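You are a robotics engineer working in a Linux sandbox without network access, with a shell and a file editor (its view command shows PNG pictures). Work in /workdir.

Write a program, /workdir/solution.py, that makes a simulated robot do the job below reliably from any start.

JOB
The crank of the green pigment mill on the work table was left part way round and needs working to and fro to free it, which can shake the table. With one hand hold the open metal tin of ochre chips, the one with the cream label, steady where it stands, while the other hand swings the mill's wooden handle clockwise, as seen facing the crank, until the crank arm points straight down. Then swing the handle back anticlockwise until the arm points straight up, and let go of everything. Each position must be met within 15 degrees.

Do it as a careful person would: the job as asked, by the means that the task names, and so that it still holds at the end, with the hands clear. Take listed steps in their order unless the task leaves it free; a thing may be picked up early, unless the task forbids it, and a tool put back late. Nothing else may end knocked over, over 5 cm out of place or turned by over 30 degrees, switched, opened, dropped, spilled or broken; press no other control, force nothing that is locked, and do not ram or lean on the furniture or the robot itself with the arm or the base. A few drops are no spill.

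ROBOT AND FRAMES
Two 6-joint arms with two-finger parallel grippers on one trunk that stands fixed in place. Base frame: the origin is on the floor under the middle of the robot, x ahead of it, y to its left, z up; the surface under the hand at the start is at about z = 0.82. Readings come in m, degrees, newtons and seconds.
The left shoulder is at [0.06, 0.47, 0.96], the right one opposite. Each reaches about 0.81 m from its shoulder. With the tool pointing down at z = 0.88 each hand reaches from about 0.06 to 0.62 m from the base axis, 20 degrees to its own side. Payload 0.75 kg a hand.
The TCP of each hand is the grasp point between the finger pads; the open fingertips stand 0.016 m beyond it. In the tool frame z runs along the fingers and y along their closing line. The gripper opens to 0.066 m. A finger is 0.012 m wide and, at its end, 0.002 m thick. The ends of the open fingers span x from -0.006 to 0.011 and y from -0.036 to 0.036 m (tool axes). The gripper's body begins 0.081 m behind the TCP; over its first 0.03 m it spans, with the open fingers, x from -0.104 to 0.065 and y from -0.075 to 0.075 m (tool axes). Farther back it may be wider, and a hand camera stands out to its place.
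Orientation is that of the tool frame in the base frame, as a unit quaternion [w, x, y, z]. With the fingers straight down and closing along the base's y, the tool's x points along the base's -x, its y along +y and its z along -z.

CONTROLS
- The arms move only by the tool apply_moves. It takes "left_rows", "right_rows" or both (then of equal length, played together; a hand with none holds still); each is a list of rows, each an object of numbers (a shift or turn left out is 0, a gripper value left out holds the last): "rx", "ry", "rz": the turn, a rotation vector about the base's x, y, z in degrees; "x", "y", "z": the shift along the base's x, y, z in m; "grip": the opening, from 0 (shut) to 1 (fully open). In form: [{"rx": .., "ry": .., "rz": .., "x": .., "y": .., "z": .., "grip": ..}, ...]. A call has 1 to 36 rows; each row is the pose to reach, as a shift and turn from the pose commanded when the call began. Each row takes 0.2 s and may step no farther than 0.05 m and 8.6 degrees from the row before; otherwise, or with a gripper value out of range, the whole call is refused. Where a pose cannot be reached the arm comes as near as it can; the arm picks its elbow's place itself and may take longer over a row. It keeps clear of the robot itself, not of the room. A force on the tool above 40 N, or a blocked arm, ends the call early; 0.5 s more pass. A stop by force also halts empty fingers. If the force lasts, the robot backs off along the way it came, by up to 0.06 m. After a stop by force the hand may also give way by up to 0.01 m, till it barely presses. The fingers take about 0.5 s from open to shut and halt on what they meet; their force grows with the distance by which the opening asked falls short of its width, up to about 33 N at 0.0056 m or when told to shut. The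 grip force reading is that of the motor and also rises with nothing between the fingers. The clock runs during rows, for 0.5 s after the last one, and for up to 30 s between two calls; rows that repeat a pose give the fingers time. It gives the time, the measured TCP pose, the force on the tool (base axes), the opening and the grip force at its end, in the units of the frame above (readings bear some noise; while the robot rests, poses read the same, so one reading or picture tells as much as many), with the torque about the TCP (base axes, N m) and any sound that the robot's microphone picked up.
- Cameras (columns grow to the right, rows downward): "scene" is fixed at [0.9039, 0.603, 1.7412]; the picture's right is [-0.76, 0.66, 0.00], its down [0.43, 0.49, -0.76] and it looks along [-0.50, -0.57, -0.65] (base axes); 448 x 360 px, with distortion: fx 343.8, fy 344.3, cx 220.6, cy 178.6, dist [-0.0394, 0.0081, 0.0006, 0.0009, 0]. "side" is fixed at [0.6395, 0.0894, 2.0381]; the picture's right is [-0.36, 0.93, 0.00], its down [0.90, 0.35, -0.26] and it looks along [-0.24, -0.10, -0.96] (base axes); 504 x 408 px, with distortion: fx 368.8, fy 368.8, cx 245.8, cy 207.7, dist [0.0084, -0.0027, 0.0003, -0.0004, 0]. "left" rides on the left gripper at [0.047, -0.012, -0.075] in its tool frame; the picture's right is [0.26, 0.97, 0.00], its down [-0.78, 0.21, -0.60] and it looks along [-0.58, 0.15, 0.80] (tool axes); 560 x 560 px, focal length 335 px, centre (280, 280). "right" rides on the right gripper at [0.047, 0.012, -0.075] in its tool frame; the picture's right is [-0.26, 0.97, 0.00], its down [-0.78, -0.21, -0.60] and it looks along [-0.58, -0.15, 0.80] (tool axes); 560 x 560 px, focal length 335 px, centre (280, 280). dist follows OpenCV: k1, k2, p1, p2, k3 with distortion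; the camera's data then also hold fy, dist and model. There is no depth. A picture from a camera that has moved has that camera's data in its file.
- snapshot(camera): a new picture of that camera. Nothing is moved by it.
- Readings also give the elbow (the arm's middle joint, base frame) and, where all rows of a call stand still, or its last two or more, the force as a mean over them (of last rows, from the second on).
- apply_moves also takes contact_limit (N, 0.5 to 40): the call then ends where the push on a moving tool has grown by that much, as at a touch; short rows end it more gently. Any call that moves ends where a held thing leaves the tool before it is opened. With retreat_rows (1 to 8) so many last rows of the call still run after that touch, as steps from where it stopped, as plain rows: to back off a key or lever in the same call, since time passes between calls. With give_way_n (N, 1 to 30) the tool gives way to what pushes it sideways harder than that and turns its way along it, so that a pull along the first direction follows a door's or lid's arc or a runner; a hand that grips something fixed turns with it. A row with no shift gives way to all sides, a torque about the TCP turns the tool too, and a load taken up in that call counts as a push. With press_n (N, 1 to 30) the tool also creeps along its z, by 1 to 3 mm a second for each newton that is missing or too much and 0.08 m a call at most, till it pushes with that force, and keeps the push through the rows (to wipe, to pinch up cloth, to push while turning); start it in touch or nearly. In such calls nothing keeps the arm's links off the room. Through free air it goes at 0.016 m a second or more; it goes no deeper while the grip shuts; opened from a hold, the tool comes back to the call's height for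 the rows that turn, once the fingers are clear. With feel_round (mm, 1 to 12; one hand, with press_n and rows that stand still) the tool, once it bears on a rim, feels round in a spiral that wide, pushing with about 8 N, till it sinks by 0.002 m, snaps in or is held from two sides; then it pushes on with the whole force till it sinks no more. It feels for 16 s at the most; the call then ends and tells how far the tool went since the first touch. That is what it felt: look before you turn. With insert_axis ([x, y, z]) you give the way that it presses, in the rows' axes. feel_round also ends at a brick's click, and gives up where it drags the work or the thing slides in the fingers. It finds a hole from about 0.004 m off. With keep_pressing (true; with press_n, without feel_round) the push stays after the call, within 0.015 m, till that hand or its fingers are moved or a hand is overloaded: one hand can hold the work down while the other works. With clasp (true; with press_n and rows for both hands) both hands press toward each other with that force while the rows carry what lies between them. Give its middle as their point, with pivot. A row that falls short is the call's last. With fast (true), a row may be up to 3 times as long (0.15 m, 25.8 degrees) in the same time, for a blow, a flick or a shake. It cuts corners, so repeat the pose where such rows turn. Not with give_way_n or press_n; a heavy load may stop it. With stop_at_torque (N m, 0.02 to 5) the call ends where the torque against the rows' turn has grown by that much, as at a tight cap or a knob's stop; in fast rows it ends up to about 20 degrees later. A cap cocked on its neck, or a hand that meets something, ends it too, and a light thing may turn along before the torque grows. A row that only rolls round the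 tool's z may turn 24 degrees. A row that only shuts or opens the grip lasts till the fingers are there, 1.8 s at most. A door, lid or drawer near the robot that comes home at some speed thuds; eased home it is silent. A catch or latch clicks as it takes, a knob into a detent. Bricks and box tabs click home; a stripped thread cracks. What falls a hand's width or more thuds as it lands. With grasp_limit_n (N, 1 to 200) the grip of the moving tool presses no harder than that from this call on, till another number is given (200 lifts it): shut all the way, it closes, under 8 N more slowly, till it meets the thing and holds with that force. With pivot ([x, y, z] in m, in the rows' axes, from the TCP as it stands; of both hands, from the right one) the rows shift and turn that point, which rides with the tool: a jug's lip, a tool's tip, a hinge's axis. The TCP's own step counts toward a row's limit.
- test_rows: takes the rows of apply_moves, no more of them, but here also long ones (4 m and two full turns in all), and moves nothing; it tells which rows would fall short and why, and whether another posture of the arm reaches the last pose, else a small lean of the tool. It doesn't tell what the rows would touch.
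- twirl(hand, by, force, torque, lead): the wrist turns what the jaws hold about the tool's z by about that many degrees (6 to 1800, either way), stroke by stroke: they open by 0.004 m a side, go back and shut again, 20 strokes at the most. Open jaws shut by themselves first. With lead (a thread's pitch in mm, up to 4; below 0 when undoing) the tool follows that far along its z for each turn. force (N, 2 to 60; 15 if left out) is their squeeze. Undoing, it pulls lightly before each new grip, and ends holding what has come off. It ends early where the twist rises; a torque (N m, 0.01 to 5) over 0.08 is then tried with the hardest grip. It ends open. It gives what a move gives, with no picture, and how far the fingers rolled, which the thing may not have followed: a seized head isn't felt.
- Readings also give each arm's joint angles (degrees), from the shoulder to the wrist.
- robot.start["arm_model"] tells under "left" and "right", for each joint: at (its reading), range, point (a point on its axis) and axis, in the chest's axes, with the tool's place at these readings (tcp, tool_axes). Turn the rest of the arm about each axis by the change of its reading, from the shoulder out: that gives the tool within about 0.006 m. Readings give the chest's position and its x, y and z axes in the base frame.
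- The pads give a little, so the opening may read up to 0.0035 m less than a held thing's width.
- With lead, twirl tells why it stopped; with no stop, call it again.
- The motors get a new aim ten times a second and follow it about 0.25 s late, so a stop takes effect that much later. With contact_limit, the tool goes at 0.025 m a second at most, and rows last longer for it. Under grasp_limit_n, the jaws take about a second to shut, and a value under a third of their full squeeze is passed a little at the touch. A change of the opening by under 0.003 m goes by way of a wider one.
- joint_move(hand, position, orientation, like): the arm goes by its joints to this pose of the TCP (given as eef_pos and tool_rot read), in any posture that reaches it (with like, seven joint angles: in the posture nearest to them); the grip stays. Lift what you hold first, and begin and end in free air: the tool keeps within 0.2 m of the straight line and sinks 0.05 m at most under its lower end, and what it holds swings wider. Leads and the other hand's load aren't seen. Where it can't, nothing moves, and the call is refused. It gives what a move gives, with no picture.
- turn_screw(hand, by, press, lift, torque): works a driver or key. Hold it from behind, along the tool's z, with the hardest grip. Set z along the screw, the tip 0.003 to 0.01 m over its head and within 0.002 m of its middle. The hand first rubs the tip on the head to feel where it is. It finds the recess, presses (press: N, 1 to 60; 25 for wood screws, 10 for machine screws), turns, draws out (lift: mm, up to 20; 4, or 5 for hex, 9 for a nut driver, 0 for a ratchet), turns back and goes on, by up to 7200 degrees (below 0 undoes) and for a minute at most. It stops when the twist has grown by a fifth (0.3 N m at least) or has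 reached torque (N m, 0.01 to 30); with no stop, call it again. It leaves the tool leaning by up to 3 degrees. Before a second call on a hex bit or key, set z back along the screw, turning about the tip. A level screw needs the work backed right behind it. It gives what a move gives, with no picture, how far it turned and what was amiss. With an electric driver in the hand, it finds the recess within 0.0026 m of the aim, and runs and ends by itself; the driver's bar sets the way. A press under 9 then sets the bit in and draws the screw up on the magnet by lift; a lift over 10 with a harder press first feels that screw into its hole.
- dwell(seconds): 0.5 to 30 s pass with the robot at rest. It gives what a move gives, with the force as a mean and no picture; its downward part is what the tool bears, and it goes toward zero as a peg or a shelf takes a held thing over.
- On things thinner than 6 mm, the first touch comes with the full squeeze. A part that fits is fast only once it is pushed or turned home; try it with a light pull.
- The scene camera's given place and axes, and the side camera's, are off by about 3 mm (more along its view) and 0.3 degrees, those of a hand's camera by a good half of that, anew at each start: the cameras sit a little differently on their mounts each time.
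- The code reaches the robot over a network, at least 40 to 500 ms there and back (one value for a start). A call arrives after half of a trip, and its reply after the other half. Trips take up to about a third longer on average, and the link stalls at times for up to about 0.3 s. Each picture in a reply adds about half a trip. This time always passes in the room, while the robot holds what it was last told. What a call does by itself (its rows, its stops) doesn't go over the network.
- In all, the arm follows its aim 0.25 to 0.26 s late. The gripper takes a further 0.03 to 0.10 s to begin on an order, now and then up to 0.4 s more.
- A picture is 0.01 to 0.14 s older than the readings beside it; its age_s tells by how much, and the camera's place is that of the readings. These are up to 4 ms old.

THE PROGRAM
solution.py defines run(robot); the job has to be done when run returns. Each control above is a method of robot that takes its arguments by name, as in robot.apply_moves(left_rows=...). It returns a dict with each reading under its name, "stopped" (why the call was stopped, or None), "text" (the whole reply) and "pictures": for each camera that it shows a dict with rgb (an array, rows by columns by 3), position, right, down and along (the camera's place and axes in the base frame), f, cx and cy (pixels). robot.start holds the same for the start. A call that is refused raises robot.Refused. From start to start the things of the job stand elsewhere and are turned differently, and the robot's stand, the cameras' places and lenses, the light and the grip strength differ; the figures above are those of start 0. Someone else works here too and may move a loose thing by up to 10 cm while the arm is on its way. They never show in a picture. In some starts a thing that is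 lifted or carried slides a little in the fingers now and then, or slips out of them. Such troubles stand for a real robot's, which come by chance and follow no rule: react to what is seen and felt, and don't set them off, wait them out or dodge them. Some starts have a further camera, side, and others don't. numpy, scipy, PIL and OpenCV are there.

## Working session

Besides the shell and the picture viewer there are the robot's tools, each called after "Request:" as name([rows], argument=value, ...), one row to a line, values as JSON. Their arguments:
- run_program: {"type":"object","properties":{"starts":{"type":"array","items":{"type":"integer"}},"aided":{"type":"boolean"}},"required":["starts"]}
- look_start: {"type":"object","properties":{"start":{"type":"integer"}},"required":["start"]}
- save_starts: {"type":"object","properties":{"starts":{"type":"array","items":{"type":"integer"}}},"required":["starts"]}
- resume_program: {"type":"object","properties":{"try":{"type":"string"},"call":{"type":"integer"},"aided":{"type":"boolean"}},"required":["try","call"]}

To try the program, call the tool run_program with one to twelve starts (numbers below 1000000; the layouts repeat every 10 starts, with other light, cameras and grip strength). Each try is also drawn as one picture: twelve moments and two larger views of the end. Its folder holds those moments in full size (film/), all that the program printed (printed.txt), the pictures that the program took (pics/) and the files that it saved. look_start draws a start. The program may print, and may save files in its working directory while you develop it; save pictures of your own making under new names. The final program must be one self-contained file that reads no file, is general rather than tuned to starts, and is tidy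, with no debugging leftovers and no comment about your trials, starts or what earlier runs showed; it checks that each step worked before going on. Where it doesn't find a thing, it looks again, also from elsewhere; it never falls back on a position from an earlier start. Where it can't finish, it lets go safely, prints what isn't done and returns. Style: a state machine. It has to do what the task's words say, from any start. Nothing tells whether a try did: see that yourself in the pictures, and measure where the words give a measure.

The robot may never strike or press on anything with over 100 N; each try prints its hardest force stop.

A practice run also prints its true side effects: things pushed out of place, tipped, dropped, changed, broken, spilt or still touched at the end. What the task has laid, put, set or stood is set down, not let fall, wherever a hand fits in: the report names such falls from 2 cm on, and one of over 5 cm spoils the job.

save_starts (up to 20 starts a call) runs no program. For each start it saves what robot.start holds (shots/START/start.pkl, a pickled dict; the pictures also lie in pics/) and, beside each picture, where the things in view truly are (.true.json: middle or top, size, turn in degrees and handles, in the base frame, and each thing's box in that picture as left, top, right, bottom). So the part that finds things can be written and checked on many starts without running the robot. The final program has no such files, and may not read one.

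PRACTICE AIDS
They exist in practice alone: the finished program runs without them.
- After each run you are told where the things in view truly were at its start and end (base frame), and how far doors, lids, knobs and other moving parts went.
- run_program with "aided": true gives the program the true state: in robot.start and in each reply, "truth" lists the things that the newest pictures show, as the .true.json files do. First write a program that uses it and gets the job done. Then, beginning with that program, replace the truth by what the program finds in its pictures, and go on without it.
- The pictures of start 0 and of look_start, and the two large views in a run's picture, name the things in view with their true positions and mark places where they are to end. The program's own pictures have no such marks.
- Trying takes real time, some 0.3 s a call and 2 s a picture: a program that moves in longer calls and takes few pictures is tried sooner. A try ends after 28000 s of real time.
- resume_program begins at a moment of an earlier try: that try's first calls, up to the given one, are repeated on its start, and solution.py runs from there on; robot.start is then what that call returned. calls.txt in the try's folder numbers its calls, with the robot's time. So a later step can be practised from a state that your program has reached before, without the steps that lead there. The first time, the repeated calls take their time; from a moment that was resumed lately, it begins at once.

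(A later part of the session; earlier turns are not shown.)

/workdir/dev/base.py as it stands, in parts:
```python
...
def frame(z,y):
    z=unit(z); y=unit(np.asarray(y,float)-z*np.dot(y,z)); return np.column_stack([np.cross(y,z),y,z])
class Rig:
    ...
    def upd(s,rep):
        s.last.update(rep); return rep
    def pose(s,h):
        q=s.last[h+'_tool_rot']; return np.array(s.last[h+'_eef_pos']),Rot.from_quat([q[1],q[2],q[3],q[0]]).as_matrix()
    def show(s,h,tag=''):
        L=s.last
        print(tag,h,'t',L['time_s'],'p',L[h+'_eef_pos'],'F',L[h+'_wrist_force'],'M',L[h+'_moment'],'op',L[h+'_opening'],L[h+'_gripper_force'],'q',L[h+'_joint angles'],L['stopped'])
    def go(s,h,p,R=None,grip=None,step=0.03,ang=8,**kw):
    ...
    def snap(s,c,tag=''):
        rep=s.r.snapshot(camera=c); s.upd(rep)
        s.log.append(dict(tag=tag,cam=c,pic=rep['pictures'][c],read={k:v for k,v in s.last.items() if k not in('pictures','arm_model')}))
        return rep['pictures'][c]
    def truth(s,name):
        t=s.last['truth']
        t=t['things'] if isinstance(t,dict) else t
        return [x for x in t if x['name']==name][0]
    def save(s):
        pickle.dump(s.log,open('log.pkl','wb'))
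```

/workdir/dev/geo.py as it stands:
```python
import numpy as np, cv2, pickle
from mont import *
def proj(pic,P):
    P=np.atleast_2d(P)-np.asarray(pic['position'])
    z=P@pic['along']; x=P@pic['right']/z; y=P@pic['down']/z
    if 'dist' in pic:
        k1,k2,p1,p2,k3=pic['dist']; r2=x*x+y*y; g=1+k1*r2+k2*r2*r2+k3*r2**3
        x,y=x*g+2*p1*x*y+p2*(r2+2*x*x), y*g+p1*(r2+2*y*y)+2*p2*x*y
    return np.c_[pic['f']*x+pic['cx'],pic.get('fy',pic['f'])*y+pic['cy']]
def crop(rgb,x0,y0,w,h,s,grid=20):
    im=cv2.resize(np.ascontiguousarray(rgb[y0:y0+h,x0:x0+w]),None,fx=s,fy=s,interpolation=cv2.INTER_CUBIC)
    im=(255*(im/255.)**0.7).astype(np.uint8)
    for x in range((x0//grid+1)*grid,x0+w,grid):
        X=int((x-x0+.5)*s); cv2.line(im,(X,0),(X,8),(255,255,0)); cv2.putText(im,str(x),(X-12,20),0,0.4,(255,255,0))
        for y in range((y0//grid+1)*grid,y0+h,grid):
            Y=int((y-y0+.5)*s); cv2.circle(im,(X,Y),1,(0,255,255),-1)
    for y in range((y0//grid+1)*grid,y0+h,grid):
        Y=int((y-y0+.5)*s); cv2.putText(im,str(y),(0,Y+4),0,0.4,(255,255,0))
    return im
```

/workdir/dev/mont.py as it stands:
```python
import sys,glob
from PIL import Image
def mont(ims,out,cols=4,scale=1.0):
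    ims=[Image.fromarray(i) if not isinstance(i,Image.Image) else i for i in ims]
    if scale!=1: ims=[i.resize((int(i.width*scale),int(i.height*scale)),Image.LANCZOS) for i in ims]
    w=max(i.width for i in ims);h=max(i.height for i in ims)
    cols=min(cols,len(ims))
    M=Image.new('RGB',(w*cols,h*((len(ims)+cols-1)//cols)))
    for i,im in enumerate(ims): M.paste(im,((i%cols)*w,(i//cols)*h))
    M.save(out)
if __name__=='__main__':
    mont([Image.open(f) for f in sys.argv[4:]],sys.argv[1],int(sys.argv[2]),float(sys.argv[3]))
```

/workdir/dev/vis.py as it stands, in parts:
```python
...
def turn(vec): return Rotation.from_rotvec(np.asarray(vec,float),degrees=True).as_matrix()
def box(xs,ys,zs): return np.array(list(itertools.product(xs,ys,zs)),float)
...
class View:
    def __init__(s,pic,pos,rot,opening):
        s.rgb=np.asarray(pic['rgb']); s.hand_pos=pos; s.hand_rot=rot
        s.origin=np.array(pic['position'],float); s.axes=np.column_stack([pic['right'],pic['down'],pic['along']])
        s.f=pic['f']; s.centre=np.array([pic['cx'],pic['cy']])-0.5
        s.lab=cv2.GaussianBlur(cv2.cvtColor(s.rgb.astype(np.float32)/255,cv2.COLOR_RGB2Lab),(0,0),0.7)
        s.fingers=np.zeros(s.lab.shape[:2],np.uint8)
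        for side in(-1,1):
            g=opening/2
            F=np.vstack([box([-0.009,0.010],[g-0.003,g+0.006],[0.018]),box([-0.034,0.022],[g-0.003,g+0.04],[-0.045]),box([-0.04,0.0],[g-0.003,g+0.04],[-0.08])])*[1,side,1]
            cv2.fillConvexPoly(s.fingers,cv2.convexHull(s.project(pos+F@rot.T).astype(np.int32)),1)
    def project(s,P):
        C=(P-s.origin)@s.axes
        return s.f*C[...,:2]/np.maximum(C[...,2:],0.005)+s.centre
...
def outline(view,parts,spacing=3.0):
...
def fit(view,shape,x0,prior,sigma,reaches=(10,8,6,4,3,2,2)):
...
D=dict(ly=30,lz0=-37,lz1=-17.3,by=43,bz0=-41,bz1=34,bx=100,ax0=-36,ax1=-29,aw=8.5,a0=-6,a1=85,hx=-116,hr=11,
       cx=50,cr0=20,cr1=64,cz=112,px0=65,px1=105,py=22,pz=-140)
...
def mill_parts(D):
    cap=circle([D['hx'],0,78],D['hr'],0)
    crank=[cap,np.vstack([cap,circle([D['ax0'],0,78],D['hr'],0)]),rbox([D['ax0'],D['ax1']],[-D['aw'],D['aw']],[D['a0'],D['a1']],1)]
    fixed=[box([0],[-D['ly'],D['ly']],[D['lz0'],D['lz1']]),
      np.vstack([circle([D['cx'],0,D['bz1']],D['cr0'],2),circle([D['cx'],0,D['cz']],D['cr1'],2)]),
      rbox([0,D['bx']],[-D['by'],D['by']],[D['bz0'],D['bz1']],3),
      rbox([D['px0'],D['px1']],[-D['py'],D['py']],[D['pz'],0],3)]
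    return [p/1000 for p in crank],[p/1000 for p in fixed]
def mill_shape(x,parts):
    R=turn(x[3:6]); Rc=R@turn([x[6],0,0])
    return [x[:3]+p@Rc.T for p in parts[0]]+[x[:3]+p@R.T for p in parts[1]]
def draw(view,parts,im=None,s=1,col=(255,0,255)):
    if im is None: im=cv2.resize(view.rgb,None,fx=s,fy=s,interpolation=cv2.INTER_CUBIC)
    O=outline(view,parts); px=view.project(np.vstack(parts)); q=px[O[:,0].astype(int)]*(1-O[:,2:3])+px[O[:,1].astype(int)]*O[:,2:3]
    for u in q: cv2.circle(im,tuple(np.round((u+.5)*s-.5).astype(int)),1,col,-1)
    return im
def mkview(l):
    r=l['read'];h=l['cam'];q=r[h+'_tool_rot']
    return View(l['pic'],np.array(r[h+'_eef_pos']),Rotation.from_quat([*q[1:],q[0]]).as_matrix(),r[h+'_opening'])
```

View /workdir/pics/a.png

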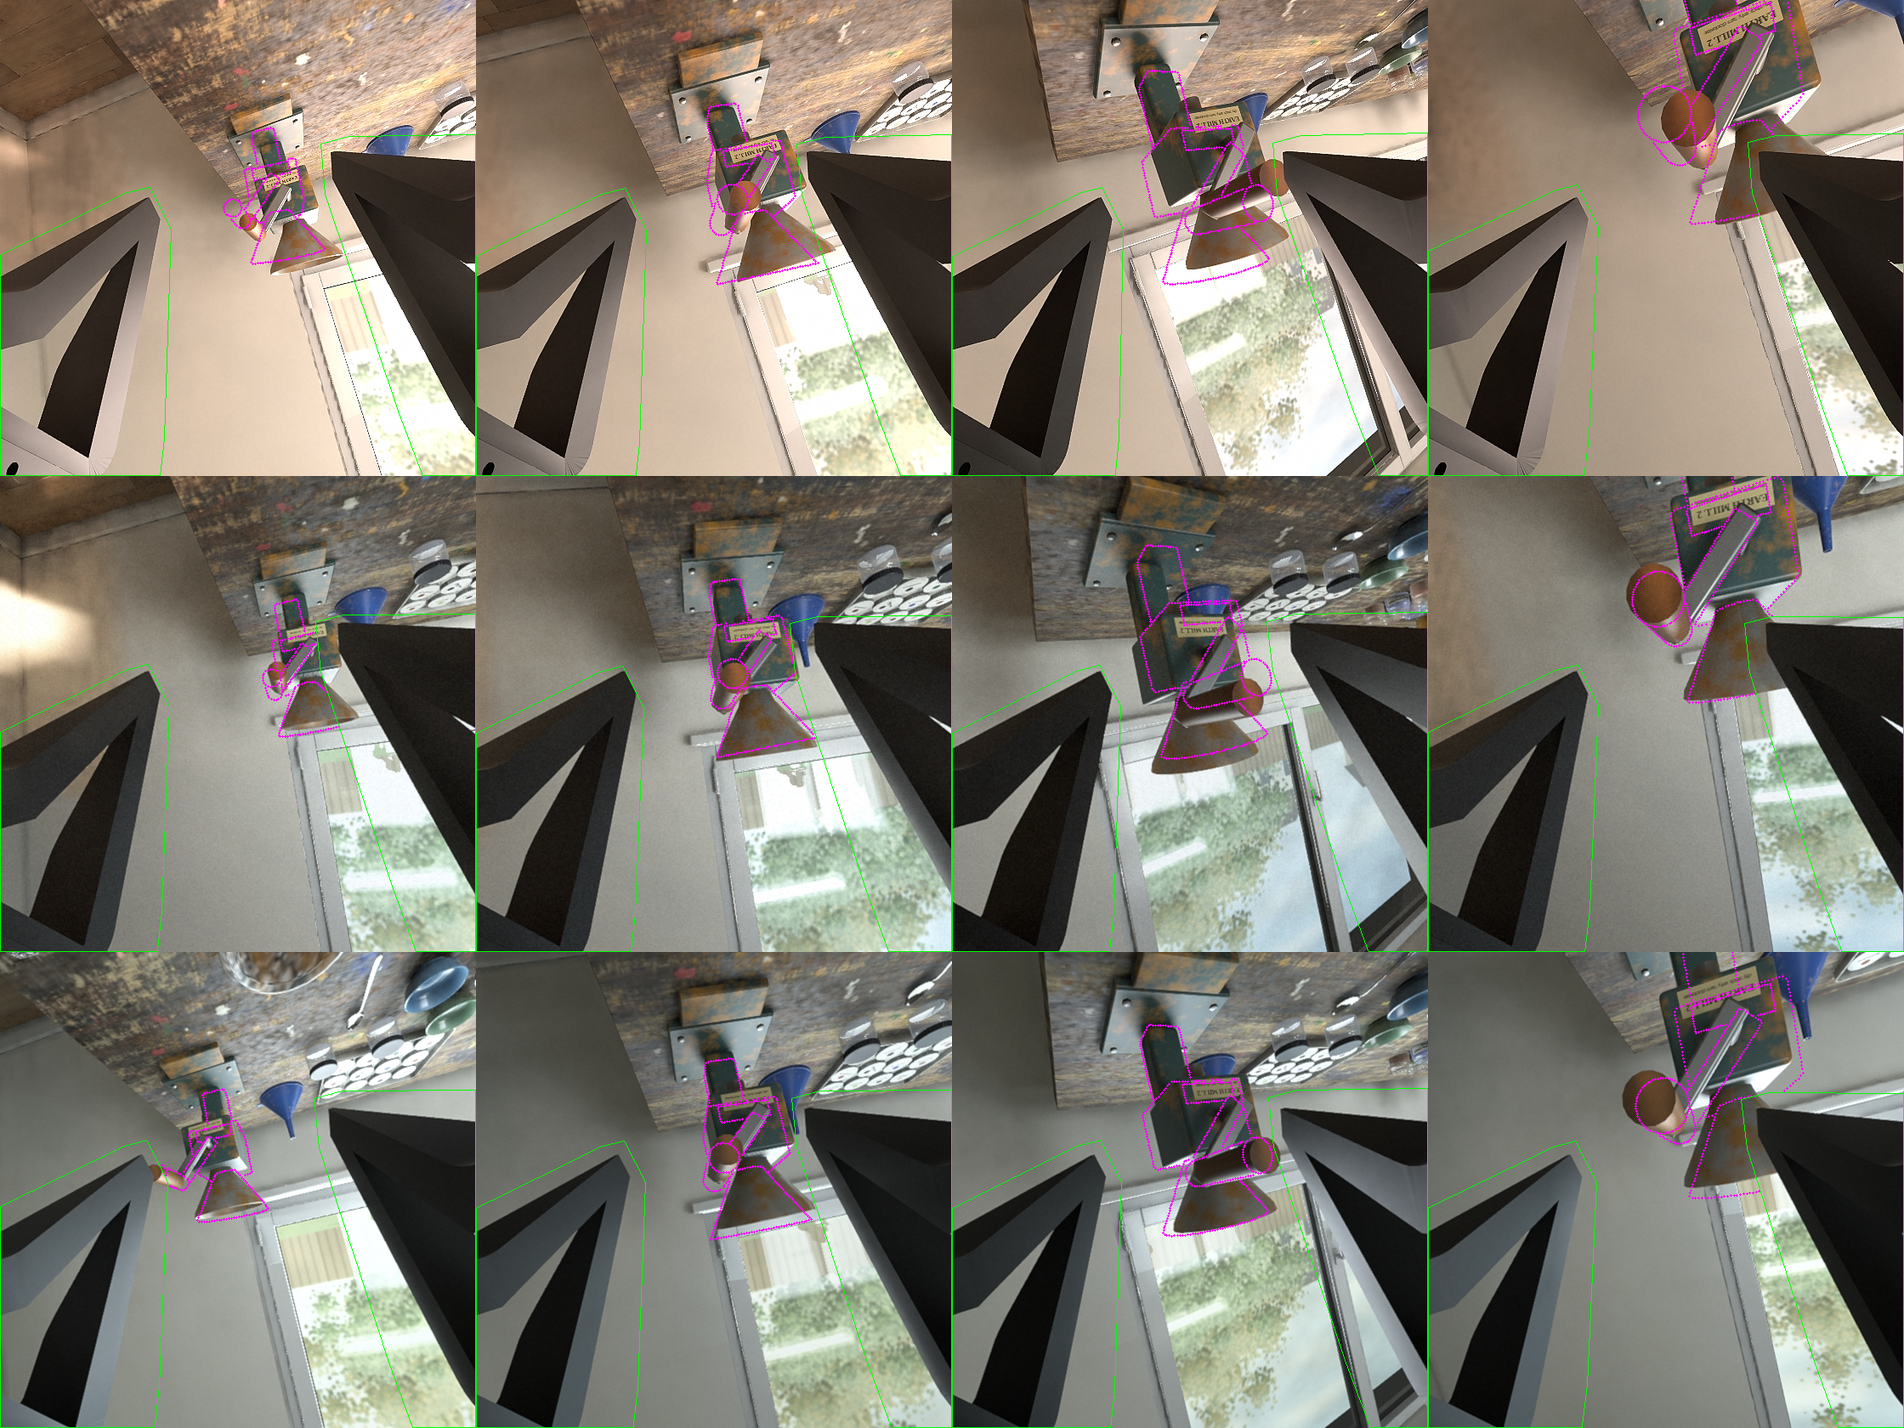

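```bash
cd /workdir/dev; python3 - <<'E'
s=open('vis.py').read()
s=s.replace("box([-0.009,0.010],[g-0.003,g+0.006],[0.018]),box([-0.034,0.022],[g-0.003,g+0.04],[-0.045]),box([-0.04,0.0],[g-0.003,g+0.04],[-0.08])","box([-0.007,0.008],[g-0.002,g+0.004],[0.018]),box([-0.018,0.022],[g-0.002,g+0.03],[-0.045]),box([-0.022,0.0],[g-0.002,g+0.04],[-0.08])")
s+='''
def best_shift(view,parts,span):
    O=outline(view,parts,4.0); px=view.project(np.vstack(parts))
    q=px[O[:,0].astype(int)]*(1-O[:,2:3])+px[O[:,1].astype(int)]*O[:,2:3]
    if not hasattr(view,'edges'):
        lab=view.lab*np.float32([1,2,2])
        gx,gy=cv2.Sobel(lab,-1,1,0,scale=0.25),cv2.Sobel(lab,-1,0,1,scale=0.25)
        xx,xy,yy=(gx*gx).sum(2),(gx*gy).sum(2),(gy*gy).sum(2)
        k=(view.fingers==0)/(xx+yy+64)
        view.edges=cv2.GaussianBlur(np.dstack([(xx-yy)*k,2*xy*k]).astype(np.float32),(0,0),2.0)
    E=np.pad(view.edges,((span+1,span+1),(span+1,span+1),(0,0)))
    S=np.zeros((2*span+1,2*span+1),np.float32)
    for (u,v),(nx,ny) in zip(np.round(q).astype(int)+1,O[:,3:5]):
        S+=E[v:v+2*span+1,u:u+2*span+1]@np.float32([nx*nx-ny*ny,2*nx*ny])
    v,u=np.unravel_index(S.argmax(),S.shape)
    return q.mean(0),np.array([u-span,v-span])
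def ray(view,px):
    d=view.axes@np.r_[(px-view.centre)/view.f,1]; return d/np.linalg.norm(d)
def coarse(view,x,P,span=45):
    c,d=best_shift(view,mill_shape(x,P),span)
    rv=np.degrees(np.cross(ray(view,c),ray(view,c+d)))
    return np.r_[view.origin+turn(rv)@(x[:3]-view.origin),rv+x[3:6],x[6:]]
'''
open('vis.py','w').write(s)
E
cat > t2.py <<'E'
from vis import *; from mont import mont; import pickle,glob,time
from scipy.optimize import least_squares
V=[];X=[];T=[]
for f in sorted(glob.glob('../runs/00[24]*/log.pkl')):
    for l in pickle.load(open(f,'rb'))[:5]:
        v=mkview(l); piv=np.array([t for t in l['read']['truth'] if t['name']=='mill crank'][0]['pivot'])
        x0=np.r_[piv,0,0,0,45]; V.append(v);T.append(x0);X.append(coarse(v,x0,mill_parts(D)))
keys=list(D); D0=dict(D)
sig=np.array([.02,.02,.02,4,4,4,.01])
for it in range(8):
    P=mill_parts(D); H=np.eye(len(keys))/10**2; g=-np.array([D[k]-D0[k] for k in keys])/100; sup=[]
    for i,v in enumerate(V):
        X[i],r=fit(v,lambda x:mill_shape(x,P),X[i],T[i],sig,(8,6,5,4) if it<3 else (3,2)); sup.append(r['support'].mean())
        O=r['O'];a,b,t,n=O[:,0].astype(int),O[:,1].astype(int),O[:,2:3],O[:,3:5]
        def res(x,P):
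            px=v.project(np.vstack(mill_shape(x,P))); e=((px[a]*(1-t)+px[b]*t-r['target'])*n).sum(1)*np.sqrt(r['W'])
            return np.r_[e,(T[i][:3]+turn(x[3:6]).T@(v.hand_pos-x[:3])-v.hand_pos)/0.003]
        r0=res(X[i],P)
        Jx=np.column_stack([(res(X[i]+d,P)-r0)*100 for d in np.diag(sig)[:6]/100])
        Jd=np.column_stack([(res(X[i],mill_parts({**D,k:D[k]+.1}))-r0)*10 for k in keys])
        Q=Jd-Jx@np.linalg.lstsq(Jx,Jd,rcond=None)[0]
        H+=Q.T@Q; g-=Q.T@r0
    d=np.linalg.solve(H,g)
    for k,e in zip(keys,d): D[k]+=e
    print(np.mean(sup).round(3))
print({k:round(float(v),1) for k,v in D.items()})
ims=[]
for v,x,t,s in zip(V,X,T,sup):
    print(np.round((t[:3]+turn(x[3:6]).T@(v.hand_pos-x[:3])-v.hand_pos)*1000,1),np.round(x[3:6],1),round(s,2))
    im=draw(v,mill_shape(x,mill_parts(D)),s=2); c=(v.project(x[:3])*2).astype(int); c=np.clip(c,200,920)
    ims.append(im[c[1]-200:c[1]+200,c[0]-200:c[0]+200])
mont(ims[5:20],'../pics/a.png',5,0.9)
E
time python3 t2.py
```

```text
0.545
0.613
0.657
0.682
0.689
0.691
0.692
0.693
{'ly': 30.2, 'lz0': -41.8, 'lz1': -21.3, 'by': 44.4, 'bz0': -46.7, 'bz1': 32.3, 'bx': 104.3, 'ax0': -37.7, 'ax1': -31.1, 'aw': 8.5, 'a0': -7.1, 'a1': 87.2, 'hx': -116.8, 'hr': 11.3, 'cx': 49.5, 'cr0': 16.8, 'cr1': 65.5, 'cz': 110.6, 'px0': 71.0, 'px1': 112.4, 'py': 21.8, 'pz': -149.3}
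[-6.8 -2.1 -0.5] [-0.3 -1.2 -2.4] 0.77
[-8.7 -4.7  0.1] [-0.2 -1.1 -1.6] 0.72
[-7.6 -3.3 -3.8] [ 0.6 -1.1 -1.7] 0.68
[-1.  -9.2  7.5] [-0.1  3.   0.8] 0.68
[-1.6 -0.9  7.2] [-1.5  1.3 -4.3] 0.72
[-4.3 -6.2 -5.1] [-4.8 -2.7  3.2] 0.84
[-3.  -6.7  1.1] [-5.4 -1.9  3.5] 0.75
[ -0.4 -10.1   5.9] [-5.5 -1.8  3.7] 0.72
[ -2.9 -10.7  -3.7] [-5.9 -1.6  3.1] 0.74
[-4.2 -3.7 -1.3] [-4.7 -1.4  2.3] 0.71
[ 4.5 -3.5  2.7] [2.  0.8 0.4] 0.73
[ 4.5  1.  -2.3] [ 3.  -0.6 -0.3] 0.68
[ 0.2  7.1 -6.2] [ 2.7 -1.3 -1.6] 0.66
[3.4 2.6 1.2] [ 2.5  0.3 -0.1] 0.72
[ 0.8 -2.9 -2.3] [ 2.3 -0.3  1.8] 0.65
[-3.   6.1  1.2] [-2.   1.3  0.2] 0.68
[-1.5 -1.3  2.5] [-0.8  1.2  1.6] 0.63
[-4.  -3.2 -0.9] [-0.1 -0.1  2.4] 0.65
[-3.7  4.1  3.9] [-1.8  1.7 -0.1] 0.7
[-2.2  0.6  1.4] [-1.1  2.   1.3] 0.68
[ 0.6 -2.5  5.7] [ 0.1 -0.9 -0.4] 0.72
[0.6 1.1 0.9] [ 1.1 -0.3 -0.6] 0.63
[-1.   3.5  0.8] [ 1.1  0.1 -0.9] 0.64
[1.5 0.1 1.2] [ 0.8 -0.4 -0.2] 0.69
[ 1.3 -0.8 -0.1] [ 0.5 -0.4 -0.5] 0.69
[-0.6 -3.  -5.7] [-4.4 -2.6  0.4] 0.74
[ 2.  -6.2  2.7] [-4.7 -0.5  1.4] 0.7
[  4.2 -12.5  10. ] [-4.6  0.6  3. ] 0.67
[-0.2 -8.9 -4. ] [-3.2  2.2  3.1] 0.45
[ 2.7 -2.   8.1] [-4.8  0.4 -1.3] 0.73
real	0m7.877s
user	0m11.856s
sys	0m0.516s
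```

View /workdir/pics/a.png

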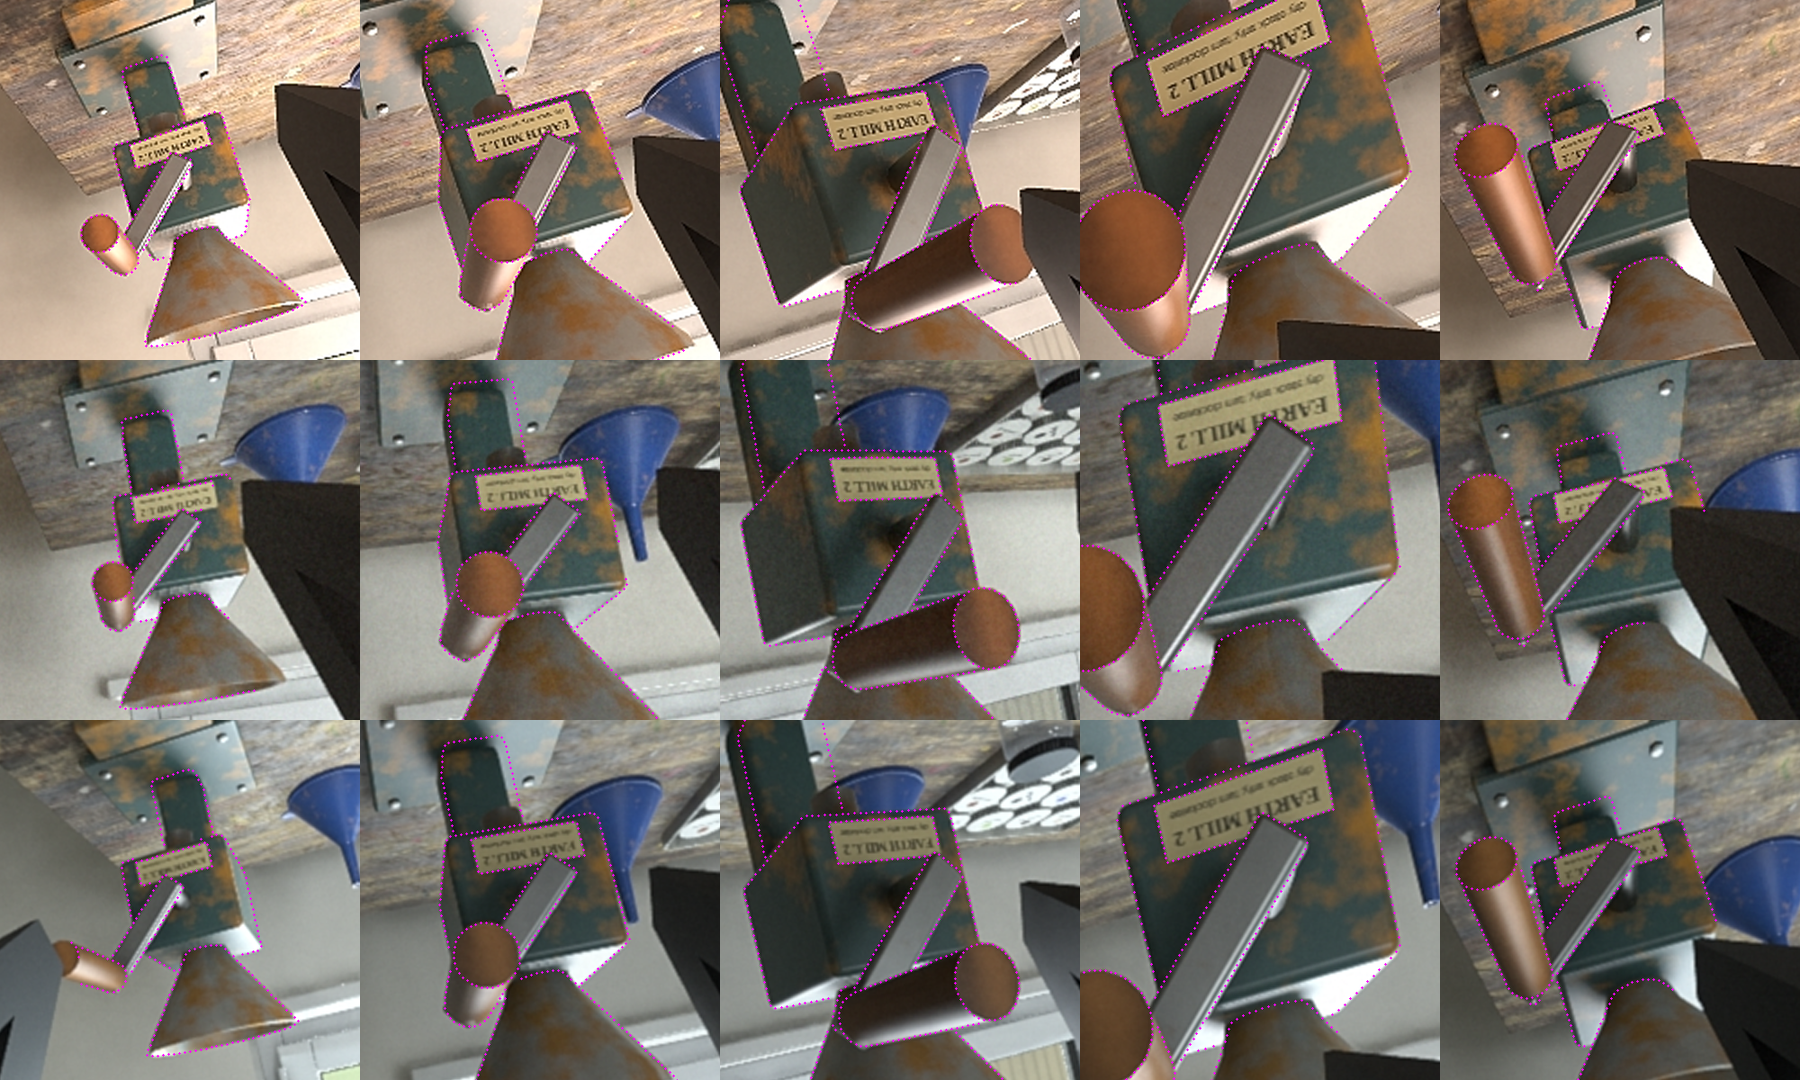

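```bash
cd /workdir; python3 - <<'E'
import re
s=open('dev/vis.py').read()
s=re.sub(r"D=dict\(ly=.*?pz=-140\)","D={'ly': 30.2, 'lz0': -41.8, 'lz1': -21.3, 'by': 44.4, 'bz0': -46.7, 'bz1': 32.3, 'bx': 104.3, 'ax0': -37.7, 'ax1': -31.1, 'aw': 8.5, 'a0': -7.1, 'a1': 87.2, 'hx': -116.8, 'hr': 11.3, 'cx': 49.5, 'cr0': 16.8, 'cr1': 65.5, 'cz': 110.6, 'px0': 71.0, 'px1': 112.4, 'py': 21.8, 'pz': -142}",s,flags=re.S)
open('dev/vis.py','w').write(s)
E
cat > dev/ex3.py <<'E'
def run(robot):
    g=Rig(robot); P=mill_parts(D)
    m=g.truth('mill crank'); piv=np.array(m['pivot']); H=np.array(m['handles'][0])
    def pitch(a): a=np.radians(a); return frame([np.cos(a),0,-np.sin(a)],[0,1,0])
    def look(rv):
        g.snap('right'); v=mkview(g.log[-1]); x0=np.r_[piv,rv,45]
        x,r=fit(v,lambda x:mill_shape(x,P),coarse(v,x0,P),x0,[.02,.02,.02,4,4,4,5]); print('fit',np.round(x,4),r['support'].mean()); return x
    g.go('right',H+[-0.12,0,0.06],pitch(35)); x=look([0,0,0])
    hp=lambda x:x[:3]+turn(x[3:6])@turn([x[6],0,0])@[-0.085,0,0.078]
    R=turn(x[3:6])@pitch(30)
    g.go('right',hp(x)-0.07*R[:,2],R); x=look(x[3:6])
    g.go('right',hp(x),R,step=0.015); g.go('right',hp(x),R); g.snap('right'); g.show('right','at')
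    g.upd(robot.apply_moves(right_rows=[dict(grip=0)])); g.snap('right'); g.show('right','shut')
    a=45
    for k in range(4):
        rows=[dict(zip('xyz',map(float,(turn([a+d,0,0])-turn([a,0,0]))@[0,0,0.078]))) for d in (4,8,12)]
        g.upd(robot.apply_moves(right_rows=rows)); a+=12; g.show('right',a); g.snap('right'); print('   true',g.truth('mill crank')['now'])
    g.snap('scene'); g.snap('side')
    g.upd(robot.apply_moves(right_rows=[dict(grip=1)])); g.show('right','open')
    g.save()
E
cat dev/base.py dev/vis.py dev/ex3.py > solution.py
```

```text
(no output)
```

Request:
run_program(starts=[1], aided=true)

```text
start 1: the program ran to its end; ended at 20 s after 20 calls; force stops 0; side effects: none; picture: runs/005_start1/film.png
truly, at the start (base frame, m): ochre tin middle [0.442, 0.419, 0.862], turned -6.0 degrees; mill crank middle [0.726, -0.3, 1.032], turned to 45.0 degrees (shut 0.0, open 360.0); pigment jar middle [0.56, 0.563, 0.843], turned 85.0 degrees; pestle middle [0.56, -0.138, 0.839], turned -78.0 degrees
truly, at the end (base frame, m): ochre tin middle [0.442, 0.419, 0.862], turned -6.0 degrees; mill crank middle [0.726, -0.316, 1.003], turned to 79.3 degrees (shut 0.0, open 360.0); pestle middle [0.56, -0.138, 0.839], turned -78.0 degrees; mortar middle [0.6, 0.042, 0.865], turned -90.0 degrees; pigment jar middle [0.56, 0.563, 0.843], turned 85.0 degrees
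truly, parts that move: mill crank turns from 0 (shut) to 360 (open) degrees: 45 at the start, 45 to 79.3 on the way, 79.3 at the end
fit [ 0.7862 -0.252   0.9967 -6.139  -1.9432  2.8517 45.4871] 0.7027699531596622
fit [ 0.7854 -0.2485  0.9941 -5.8647 -1.7486  3.313  44.7867] 0.7615760935691239
at right t 8.3 p [0.7041, -0.302, 1.0521] F [-2.5, 0.1, 0.5] M [0.08, -0.21, 0.2] op 0.0659 0.1 q [20.0, 29.7, 0.0, 69.2, -43.2, 26.9, 42.7] None
shut right t 10.1 p [0.7043, -0.3037, 1.0519] F [-8.1, -4.3, 0.0] M [0.28, -0.36, 0.28] op 0.0227 30.4 q [19.8, 29.8, 0.0, 69.1, -43.0, 27.2, 43.0] None
57 right t 11.8 p [0.7046, -0.3113, 1.0396] F [12.0, 7.4, 5.9] M [0.08, 0.21, -0.28] op 0.0224 29.9 q [19.0, 29.7, 0.0, 71.5, -45.7, 24.8, 46.0] None
   true 55.0
69 right t 13.5 p [0.7044, -0.3166, 1.0281] F [11.3, 6.0, 4.7] M [0.05, 0.26, -0.22] op 0.0219 30.4 q [18.3, 29.7, 0.0, 74.0, -49.1, 22.2, 49.2] None
   true 63.2
81 right t 15.3 p [0.704, -0.3194, 1.0191] F [11.4, 5.6, 5.4] M [0.06, 0.2, -0.16] op 0.0211 30.1 q [17.9, 29.8, 0.0, 76.2, -54.3, 19.8, 54.4] None
   true 69.5
93 right t 17.1 p [0.7043, -0.3222, 1.0058] F [12.1, 4.4, 5.6] M [0.04, 0.12, -0.08] op 0.0203 29.3 q [17.7, 30.4, 0.0, 77.8, -60.6, 18.4, 60.9] None
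   true 78.8
open right t 19.6 p [0.7032, -0.325, 0.999] F [1.5, 1.9, 2.7] M [0.07, -0.14, 0.23] op 0.0659 0.1 q [17.5, 30.7, 0.0, 78.3, -60.7, 18.6, 61.3] None
```

```bash
cd /workdir/dev; python3 -c "
import pickle,cv2;from mont import *
L=pickle.load(open('../runs/005_start1/log.pkl','rb'))
ims=[L[i]['pic']['rgb'] for i in (2,3,5,7)]
from geo import proj
import numpy as np
for l in L[-2:]:
    c=proj(l['pic'],np.array([0.62,-0.3,1.02]))[0].astype(int); im=np.pad(l['pic']['rgb'],((80,80),(80,80),(0,0)))[c[1]:c[1]+160,c[0]:c[0]+160]
    ims.append(cv2.resize(im,(560,560),interpolation=cv2.INTER_CUBIC))
mont(ims,'../pics/a.png',3,0.85)
"
```

```text
(no output)
```

View /workdir/pics/a.png

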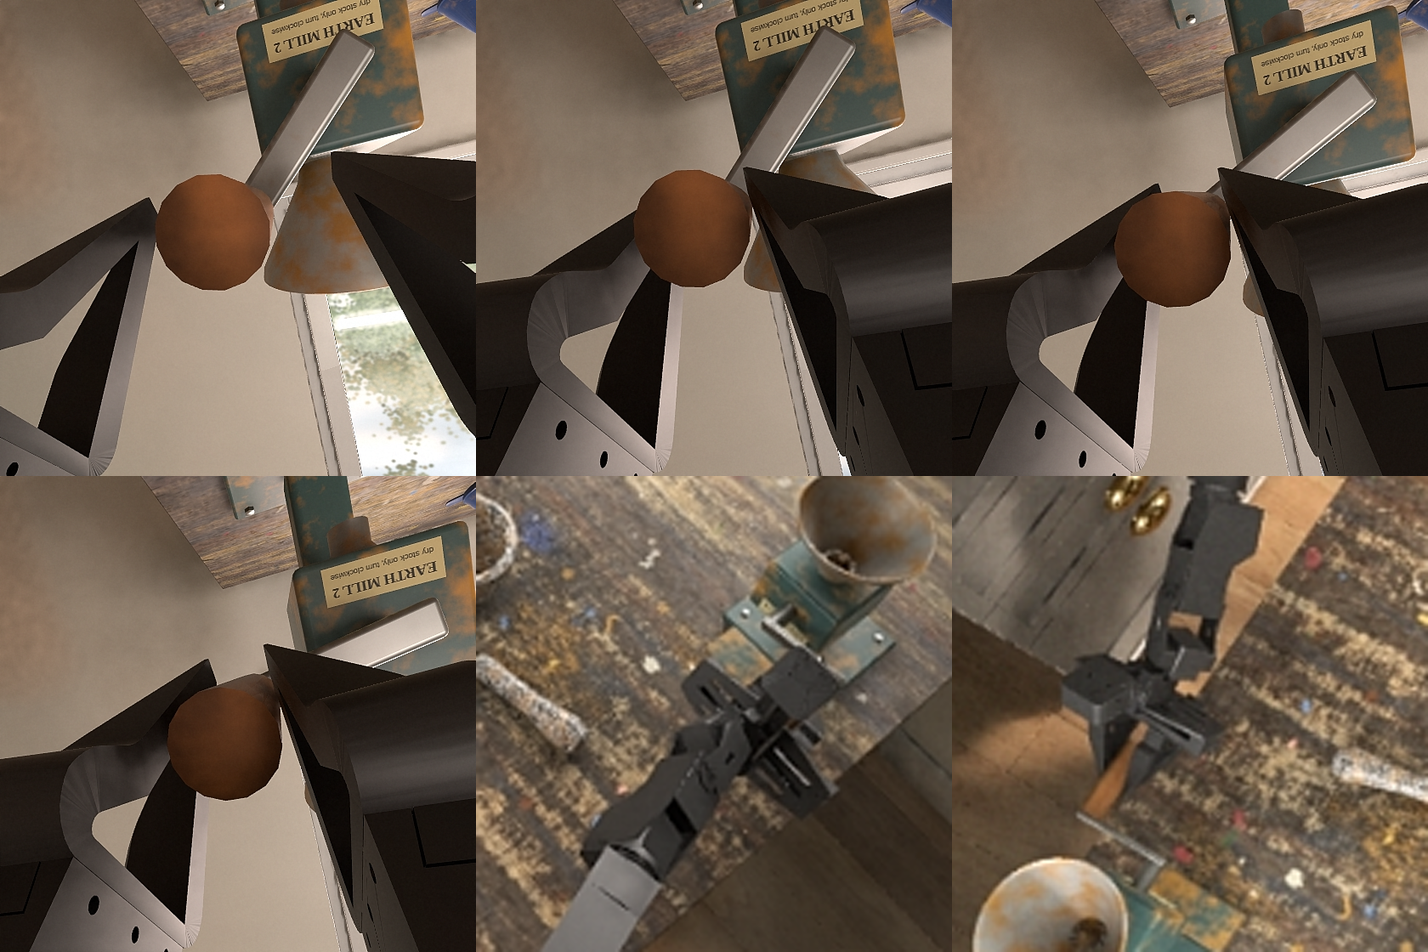

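```bash
cd /workdir/dev; cat > ik.py <<'E'
from vis import *; from base import frame,unit
import pickle
from scipy.optimize import least_squares
A=pickle.load(open('../shots/0/start.pkl','rb'))['arm_model']['right']
def fk(q):
    R=np.eye(3);t=np.zeros(3)
    for a,p,ax,v in zip(A['at'],A['point'],A['axis'],q):
        r=turn(np.array(ax)*(v-a)); t=t+R@(np.array(p)-r@p); R=R@r
    return R@A['tcp']+t+[0,0,.96],R@np.array(A['tool_axes']).T
def ik(p,R,q):
    def res(x):
        a,b=fk(x); return np.r_[(a-p)*1000,Rotation.from_matrix(b@R.T).as_rotvec(degrees=True)*3,(x-q)*0.01]
    s=least_squares(res,q); return s.x,np.linalg.norm(s.fun[:6])
def pitch(a): a=np.radians(a); return frame([np.cos(a),0,-np.sin(a)],[0,1,0])
if __name__=='__main__':
  for tau,phi in[(28,0),(28,20),(30,30),(22,30)]:
    print('tau',tau,'phi',phi)
    for piv in[(.783,-.16),(.783,-.26),(.783,-.36),(.833,-.21),(.733,-.41)]:
        q=np.array([20,30,0,75,-60,25,60.]); out=[];mx=0;E=0
        for a in range(180,-1,-5):
            R=turn([a-180+phi,0,0])@pitch(tau); p=np.r_[piv,.992]+turn([a,0,0])@[-.09,0,.078]
            q2,e=ik(p,R,q); E=max(E,e)
            if a<180: mx=max(mx,abs(q2-q).max())
            q=q2; out.append(q)
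        out=np.array(out); print('  ',piv,'down',out[0].round()[3:],'up',out[-1].round()[3:],'min elbow %.0f min|q6| %.0f maxstep %.0f err %.1f'%(out[:,3].min(),abs(out[:,5]).min(),mx,E))
E
python3 ik.py
```

```text
tau 28 phi 0
   (0.783, -0.16) down [ 59. -68.  32.  82.] up [  60. -145.   61.  -36.] min elbow 55 min|q6| 32 maxstep 4 err 0.0
   (0.783, -0.26) down [ 78. -85.  22.  97.] up [  79. -156.   65.  -23.] min elbow 76 min|q6| 22 maxstep 5 err 0.0
   (0.783, -0.36) down [  89. -111.   13.  118.] up [  89. -167.   67.  -12.] min elbow 88 min|q6| 13 maxstep 9 err 0.0
   (0.833, -0.21) down [ 50. -58.  28.  68.] up [  51. -150.   53.  -33.] min elbow 46 min|q6| 28 maxstep 3 err 0.0
   (0.733, -0.41) down [ 105. -149.   15.  154.] up [ 106. -172.   74.   -6.] min elbow 105 min|q6| 15 maxstep 12 err 0.0
tau 28 phi 20
   (0.783, -0.16) down [ 67. -78.  19. 109.] up [  50. -133.   63.  -29.] min elbow 49 min|q6| 19 maxstep 7 err 0.0
   (0.783, -0.26) down [  83. -115.   11.  142.] up [  74. -143.   67.  -14.] min elbow 73 min|q6| 11 maxstep 14 err 0.0
   (0.783, -0.36) down [91. -4. -9. 26.] up [  87.   27.  -67. -182.] min elbow 86 min|q6| 8 maxstep 23 err 0.0
   (0.833, -0.21) down [ 58. -58.  15.  86.] up [  41. -135.   55.  -28.] min elbow 40 min|q6| 15 maxstep 5 err 0.0
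   (0.733, -0.41) down [106. -20. -17.  39.] up [ 104.   22.  -73. -175.] min elbow 104 min|q6| 13 maxstep 16 err 0.0
tau 30 phi 30
   (0.783, -0.16) down [ 69. -83.  12. 123.] up [  42. -127.   65.  -27.] min elbow 41 min|q6| 12 maxstep 12 err 0.0
   (0.783, -0.26) down [  84. -156.    7.  191.] up [  70. -136.   69.  -10.] min elbow 69 min|q6| 6 maxstep 29 err 0.1
   (0.783, -0.36) down [ 91. -40. -12.  70.] up [  84.   34.  -69. -177.] min elbow 84 min|q6| 4 maxstep 43 err 0.1
   (0.833, -0.21) down [ 59. -45.   8.  81.] up [  30. -127.   57.  -27.] min elbow 29 min|q6| 8 maxstep 4 err 0.0
   (0.733, -0.41) down [106. -41. -20.  66.] up [ 102.   29.  -74. -170.] min elbow 102 min|q6| 9 maxstep 23 err 0.0
tau 22 phi 30
   (0.783, -0.16) down [  71. -113.   20.  153.] up [  52. -124.   60.  -26.] min elbow 52 min|q6| 20 maxstep 9 err 0.0
   (0.783, -0.26) down [ 86.  29. -19.   7.] up [  75.   45.  -61. -189.] min elbow 75 min|q6| 18 maxstep 11 err 0.0
   (0.783, -0.36) down [ 94.  -6. -21.  37.] up [  88.   33.  -60. -177.] min elbow 88 min|q6| 16 maxstep 12 err 0.0
   (0.833, -0.21) down [  63. -111.   13.  147.] up [  44. -126.   52.  -25.] min elbow 44 min|q6| 13 maxstep 12 err 0.0
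   (0.733, -0.41) down [109. -16. -29.  44.] up [ 106.   26.  -65. -169.] min elbow 106 min|q6| 22 maxstep 10 err 0.0
```

```bash
cd /workdir/dev; sed -i 's/for tau,phi in\[.*\]:/for tau,phi in[(35,0),(35,10),(40,0)]:/' ik.py; python3 ik.py
cd ..; cat > dev/ex4.py <<'E'
def run(robot):
    g=Rig(robot); P=mill_parts(D)
    m=g.truth('mill crank'); piv=np.array(m['pivot']); H=np.array(m['handles'][0])
    def pitch(a): a=np.radians(a); return frame([np.cos(a),0,-np.sin(a)],[0,1,0])
    def look(rv,a=45):
        g.snap('right'); v=mkview(g.log[-1]); x0=np.r_[piv,rv,a]
        x,r=fit(v,lambda x:mill_shape(x,P),coarse(v,x0,P),x0,[.02,.02,.02,4,4,4,5]); print('fit',np.round(x,3),r['support'].mean().round(2)); return x
    g.go('right',H+[-0.12,0,0.06],pitch(45)); x=look([0,0,0])
    hp=lambda x:x[:3]+turn(x[3:6])@turn([x[6],0,0])@[-0.085,0,0.078]
    G=lambda x,a: turn(x[3:6])@turn([a-180+5,0,0])@pitch(35)
    R=G(x,45); pre=hp(x)-[0.08,0,0]
    # swing round in front of the handle
    for a in (135,90,45): g.go('right',pre,G(x,a),ang=6)
    g.show('right','pre'); x=look(x[3:6]); R=G(x,x[6])
    g.go('right',hp(x)-[0.055,0,0],R); x=look(x[3:6]); R=G(x,x[6])
    T=hp(x)+R[:,2]*0.004
    g.go('right',T,R,step=0.015); g.go('right',T,R); look(x[3:6]); g.show('right','at')
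    g.upd(robot.apply_moves(right_rows=[dict(grip=0)])); g.snap('right'); g.show('right','shut')
    a=x[6]; M=turn(x[3:6]); p0=g.pose('right')[0]; arm=turn([-a,0,0])@M.T@(p0-x[:3]); c=p0-turn([a,0,0])@arm; print(c,arm)
    for st in (45,45,45,-45,-45,-45,-45):
        rows=[dict(zip(['x','y','z','rx'],map(float,np.r_[(turn([a+d,0,0])-turn([a,0,0]))@arm,d]))) for d in np.linspace(0,st,10)[1:]]
        g.upd(robot.apply_moves(right_rows=rows)); a+=st; g.show('right',round(a)); g.snap('right'); d=g.pose('right')[0]-c
        print('   true',g.truth('mill crank')['now'],'read',np.degrees(np.arctan2(-d[1],d[2])-np.arctan2(-arm[1],arm[2])).round(1),np.hypot(*d[1:]).round(4))
        if a>170: g.snap('scene'); g.snap('side')
    g.upd(robot.apply_moves(right_rows=[dict(grip=1)])); g.show('right','open')
    g.go('right',g.pose('right')[0]-[0.1,0,0]); look(x[3:6],0)
    g.save()
E
cat dev/base.py dev/vis.py dev/ex4.py > solution.py
```

```text
tau 35 phi 0
   (0.783, -0.16) down [ 53. -49.  37.  63.] up [  55. -150.   66.  -34.] min elbow 42 min|q6| 37 maxstep 3 err 0.0
   (0.783, -0.26) down [ 73. -56.  24.  68.] up [  75. -159.   71.  -21.] min elbow 69 min|q6| 24 maxstep 3 err 0.0
   (0.783, -0.36) down [ 84. -57.  13.  64.] up [  86. -169.   74.  -11.] min elbow 82 min|q6| 13 maxstep 5 err 0.0
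   (0.833, -0.21) down [ 42. -39.  36.  49.] up [  44. -154.   58.  -30.] min elbow 28 min|q6| 36 maxstep 3 err 0.0
   (0.733, -0.41) down [101. -98.   7. 102.] up [ 102. -173.   82.   -6.] min elbow 100 min|q6| 7 maxstep 7 err 0.0
tau 35 phi 10
   (0.783, -0.16) down [ 58. -47.  28.  70.] up [  49. -143.   67.  -31.] min elbow 40 min|q6| 28 maxstep 3 err 0.0
   (0.783, -0.26) down [ 76. -52.  16.  71.] up [  72. -152.   72.  -17.] min elbow 68 min|q6| 16 maxstep 3 err 0.0
   (0.783, -0.36) down [ 86. -34.   6.  48.] up [  84. -161.   75.   -6.] min elbow 82 min|q6| 6 maxstep 14 err 0.0
   (0.833, -0.21) down [ 47. -33.  28.  52.] up [  37. -146.   59.  -29.] min elbow 26 min|q6| 28 maxstep 3 err 0.0
   (0.733, -0.41) down [102. -28.  -3.  40.] up [ 102.   15.  -82. -180.] min elbow 100 min|q6| 3 maxstep 81 err 0.2
tau 40 phi 0
   (0.783, -0.16) down [ 47. -38.  42.  53.] up [  50. -154.   69.  -33.] min elbow 25 min|q6| 42 maxstep 4 err 0.0
   (0.783, -0.26) down [ 69. -40.  28.  53.] up [  71. -162.   76.  -20.] min elbow 62 min|q6| 28 maxstep 4 err 0.0
   (0.783, -0.36) down [ 80. -33.  18.  40.] up [  82. -170.   79.  -10.] min elbow 77 min|q6| 18 maxstep 8 err 0.0
   (0.833, -0.21) down [ 32. -29.  44.  39.] up [  37. -157.   60.  -30.] min elbow 11 min|q6| 44 maxstep 6 err 6.4
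   (0.733, -0.41) down [ 98. -40.  10.  44.] up [ 100. -174.   87.   -5.] min elbow 96 min|q6| 10 maxstep 12 err 0.0
```

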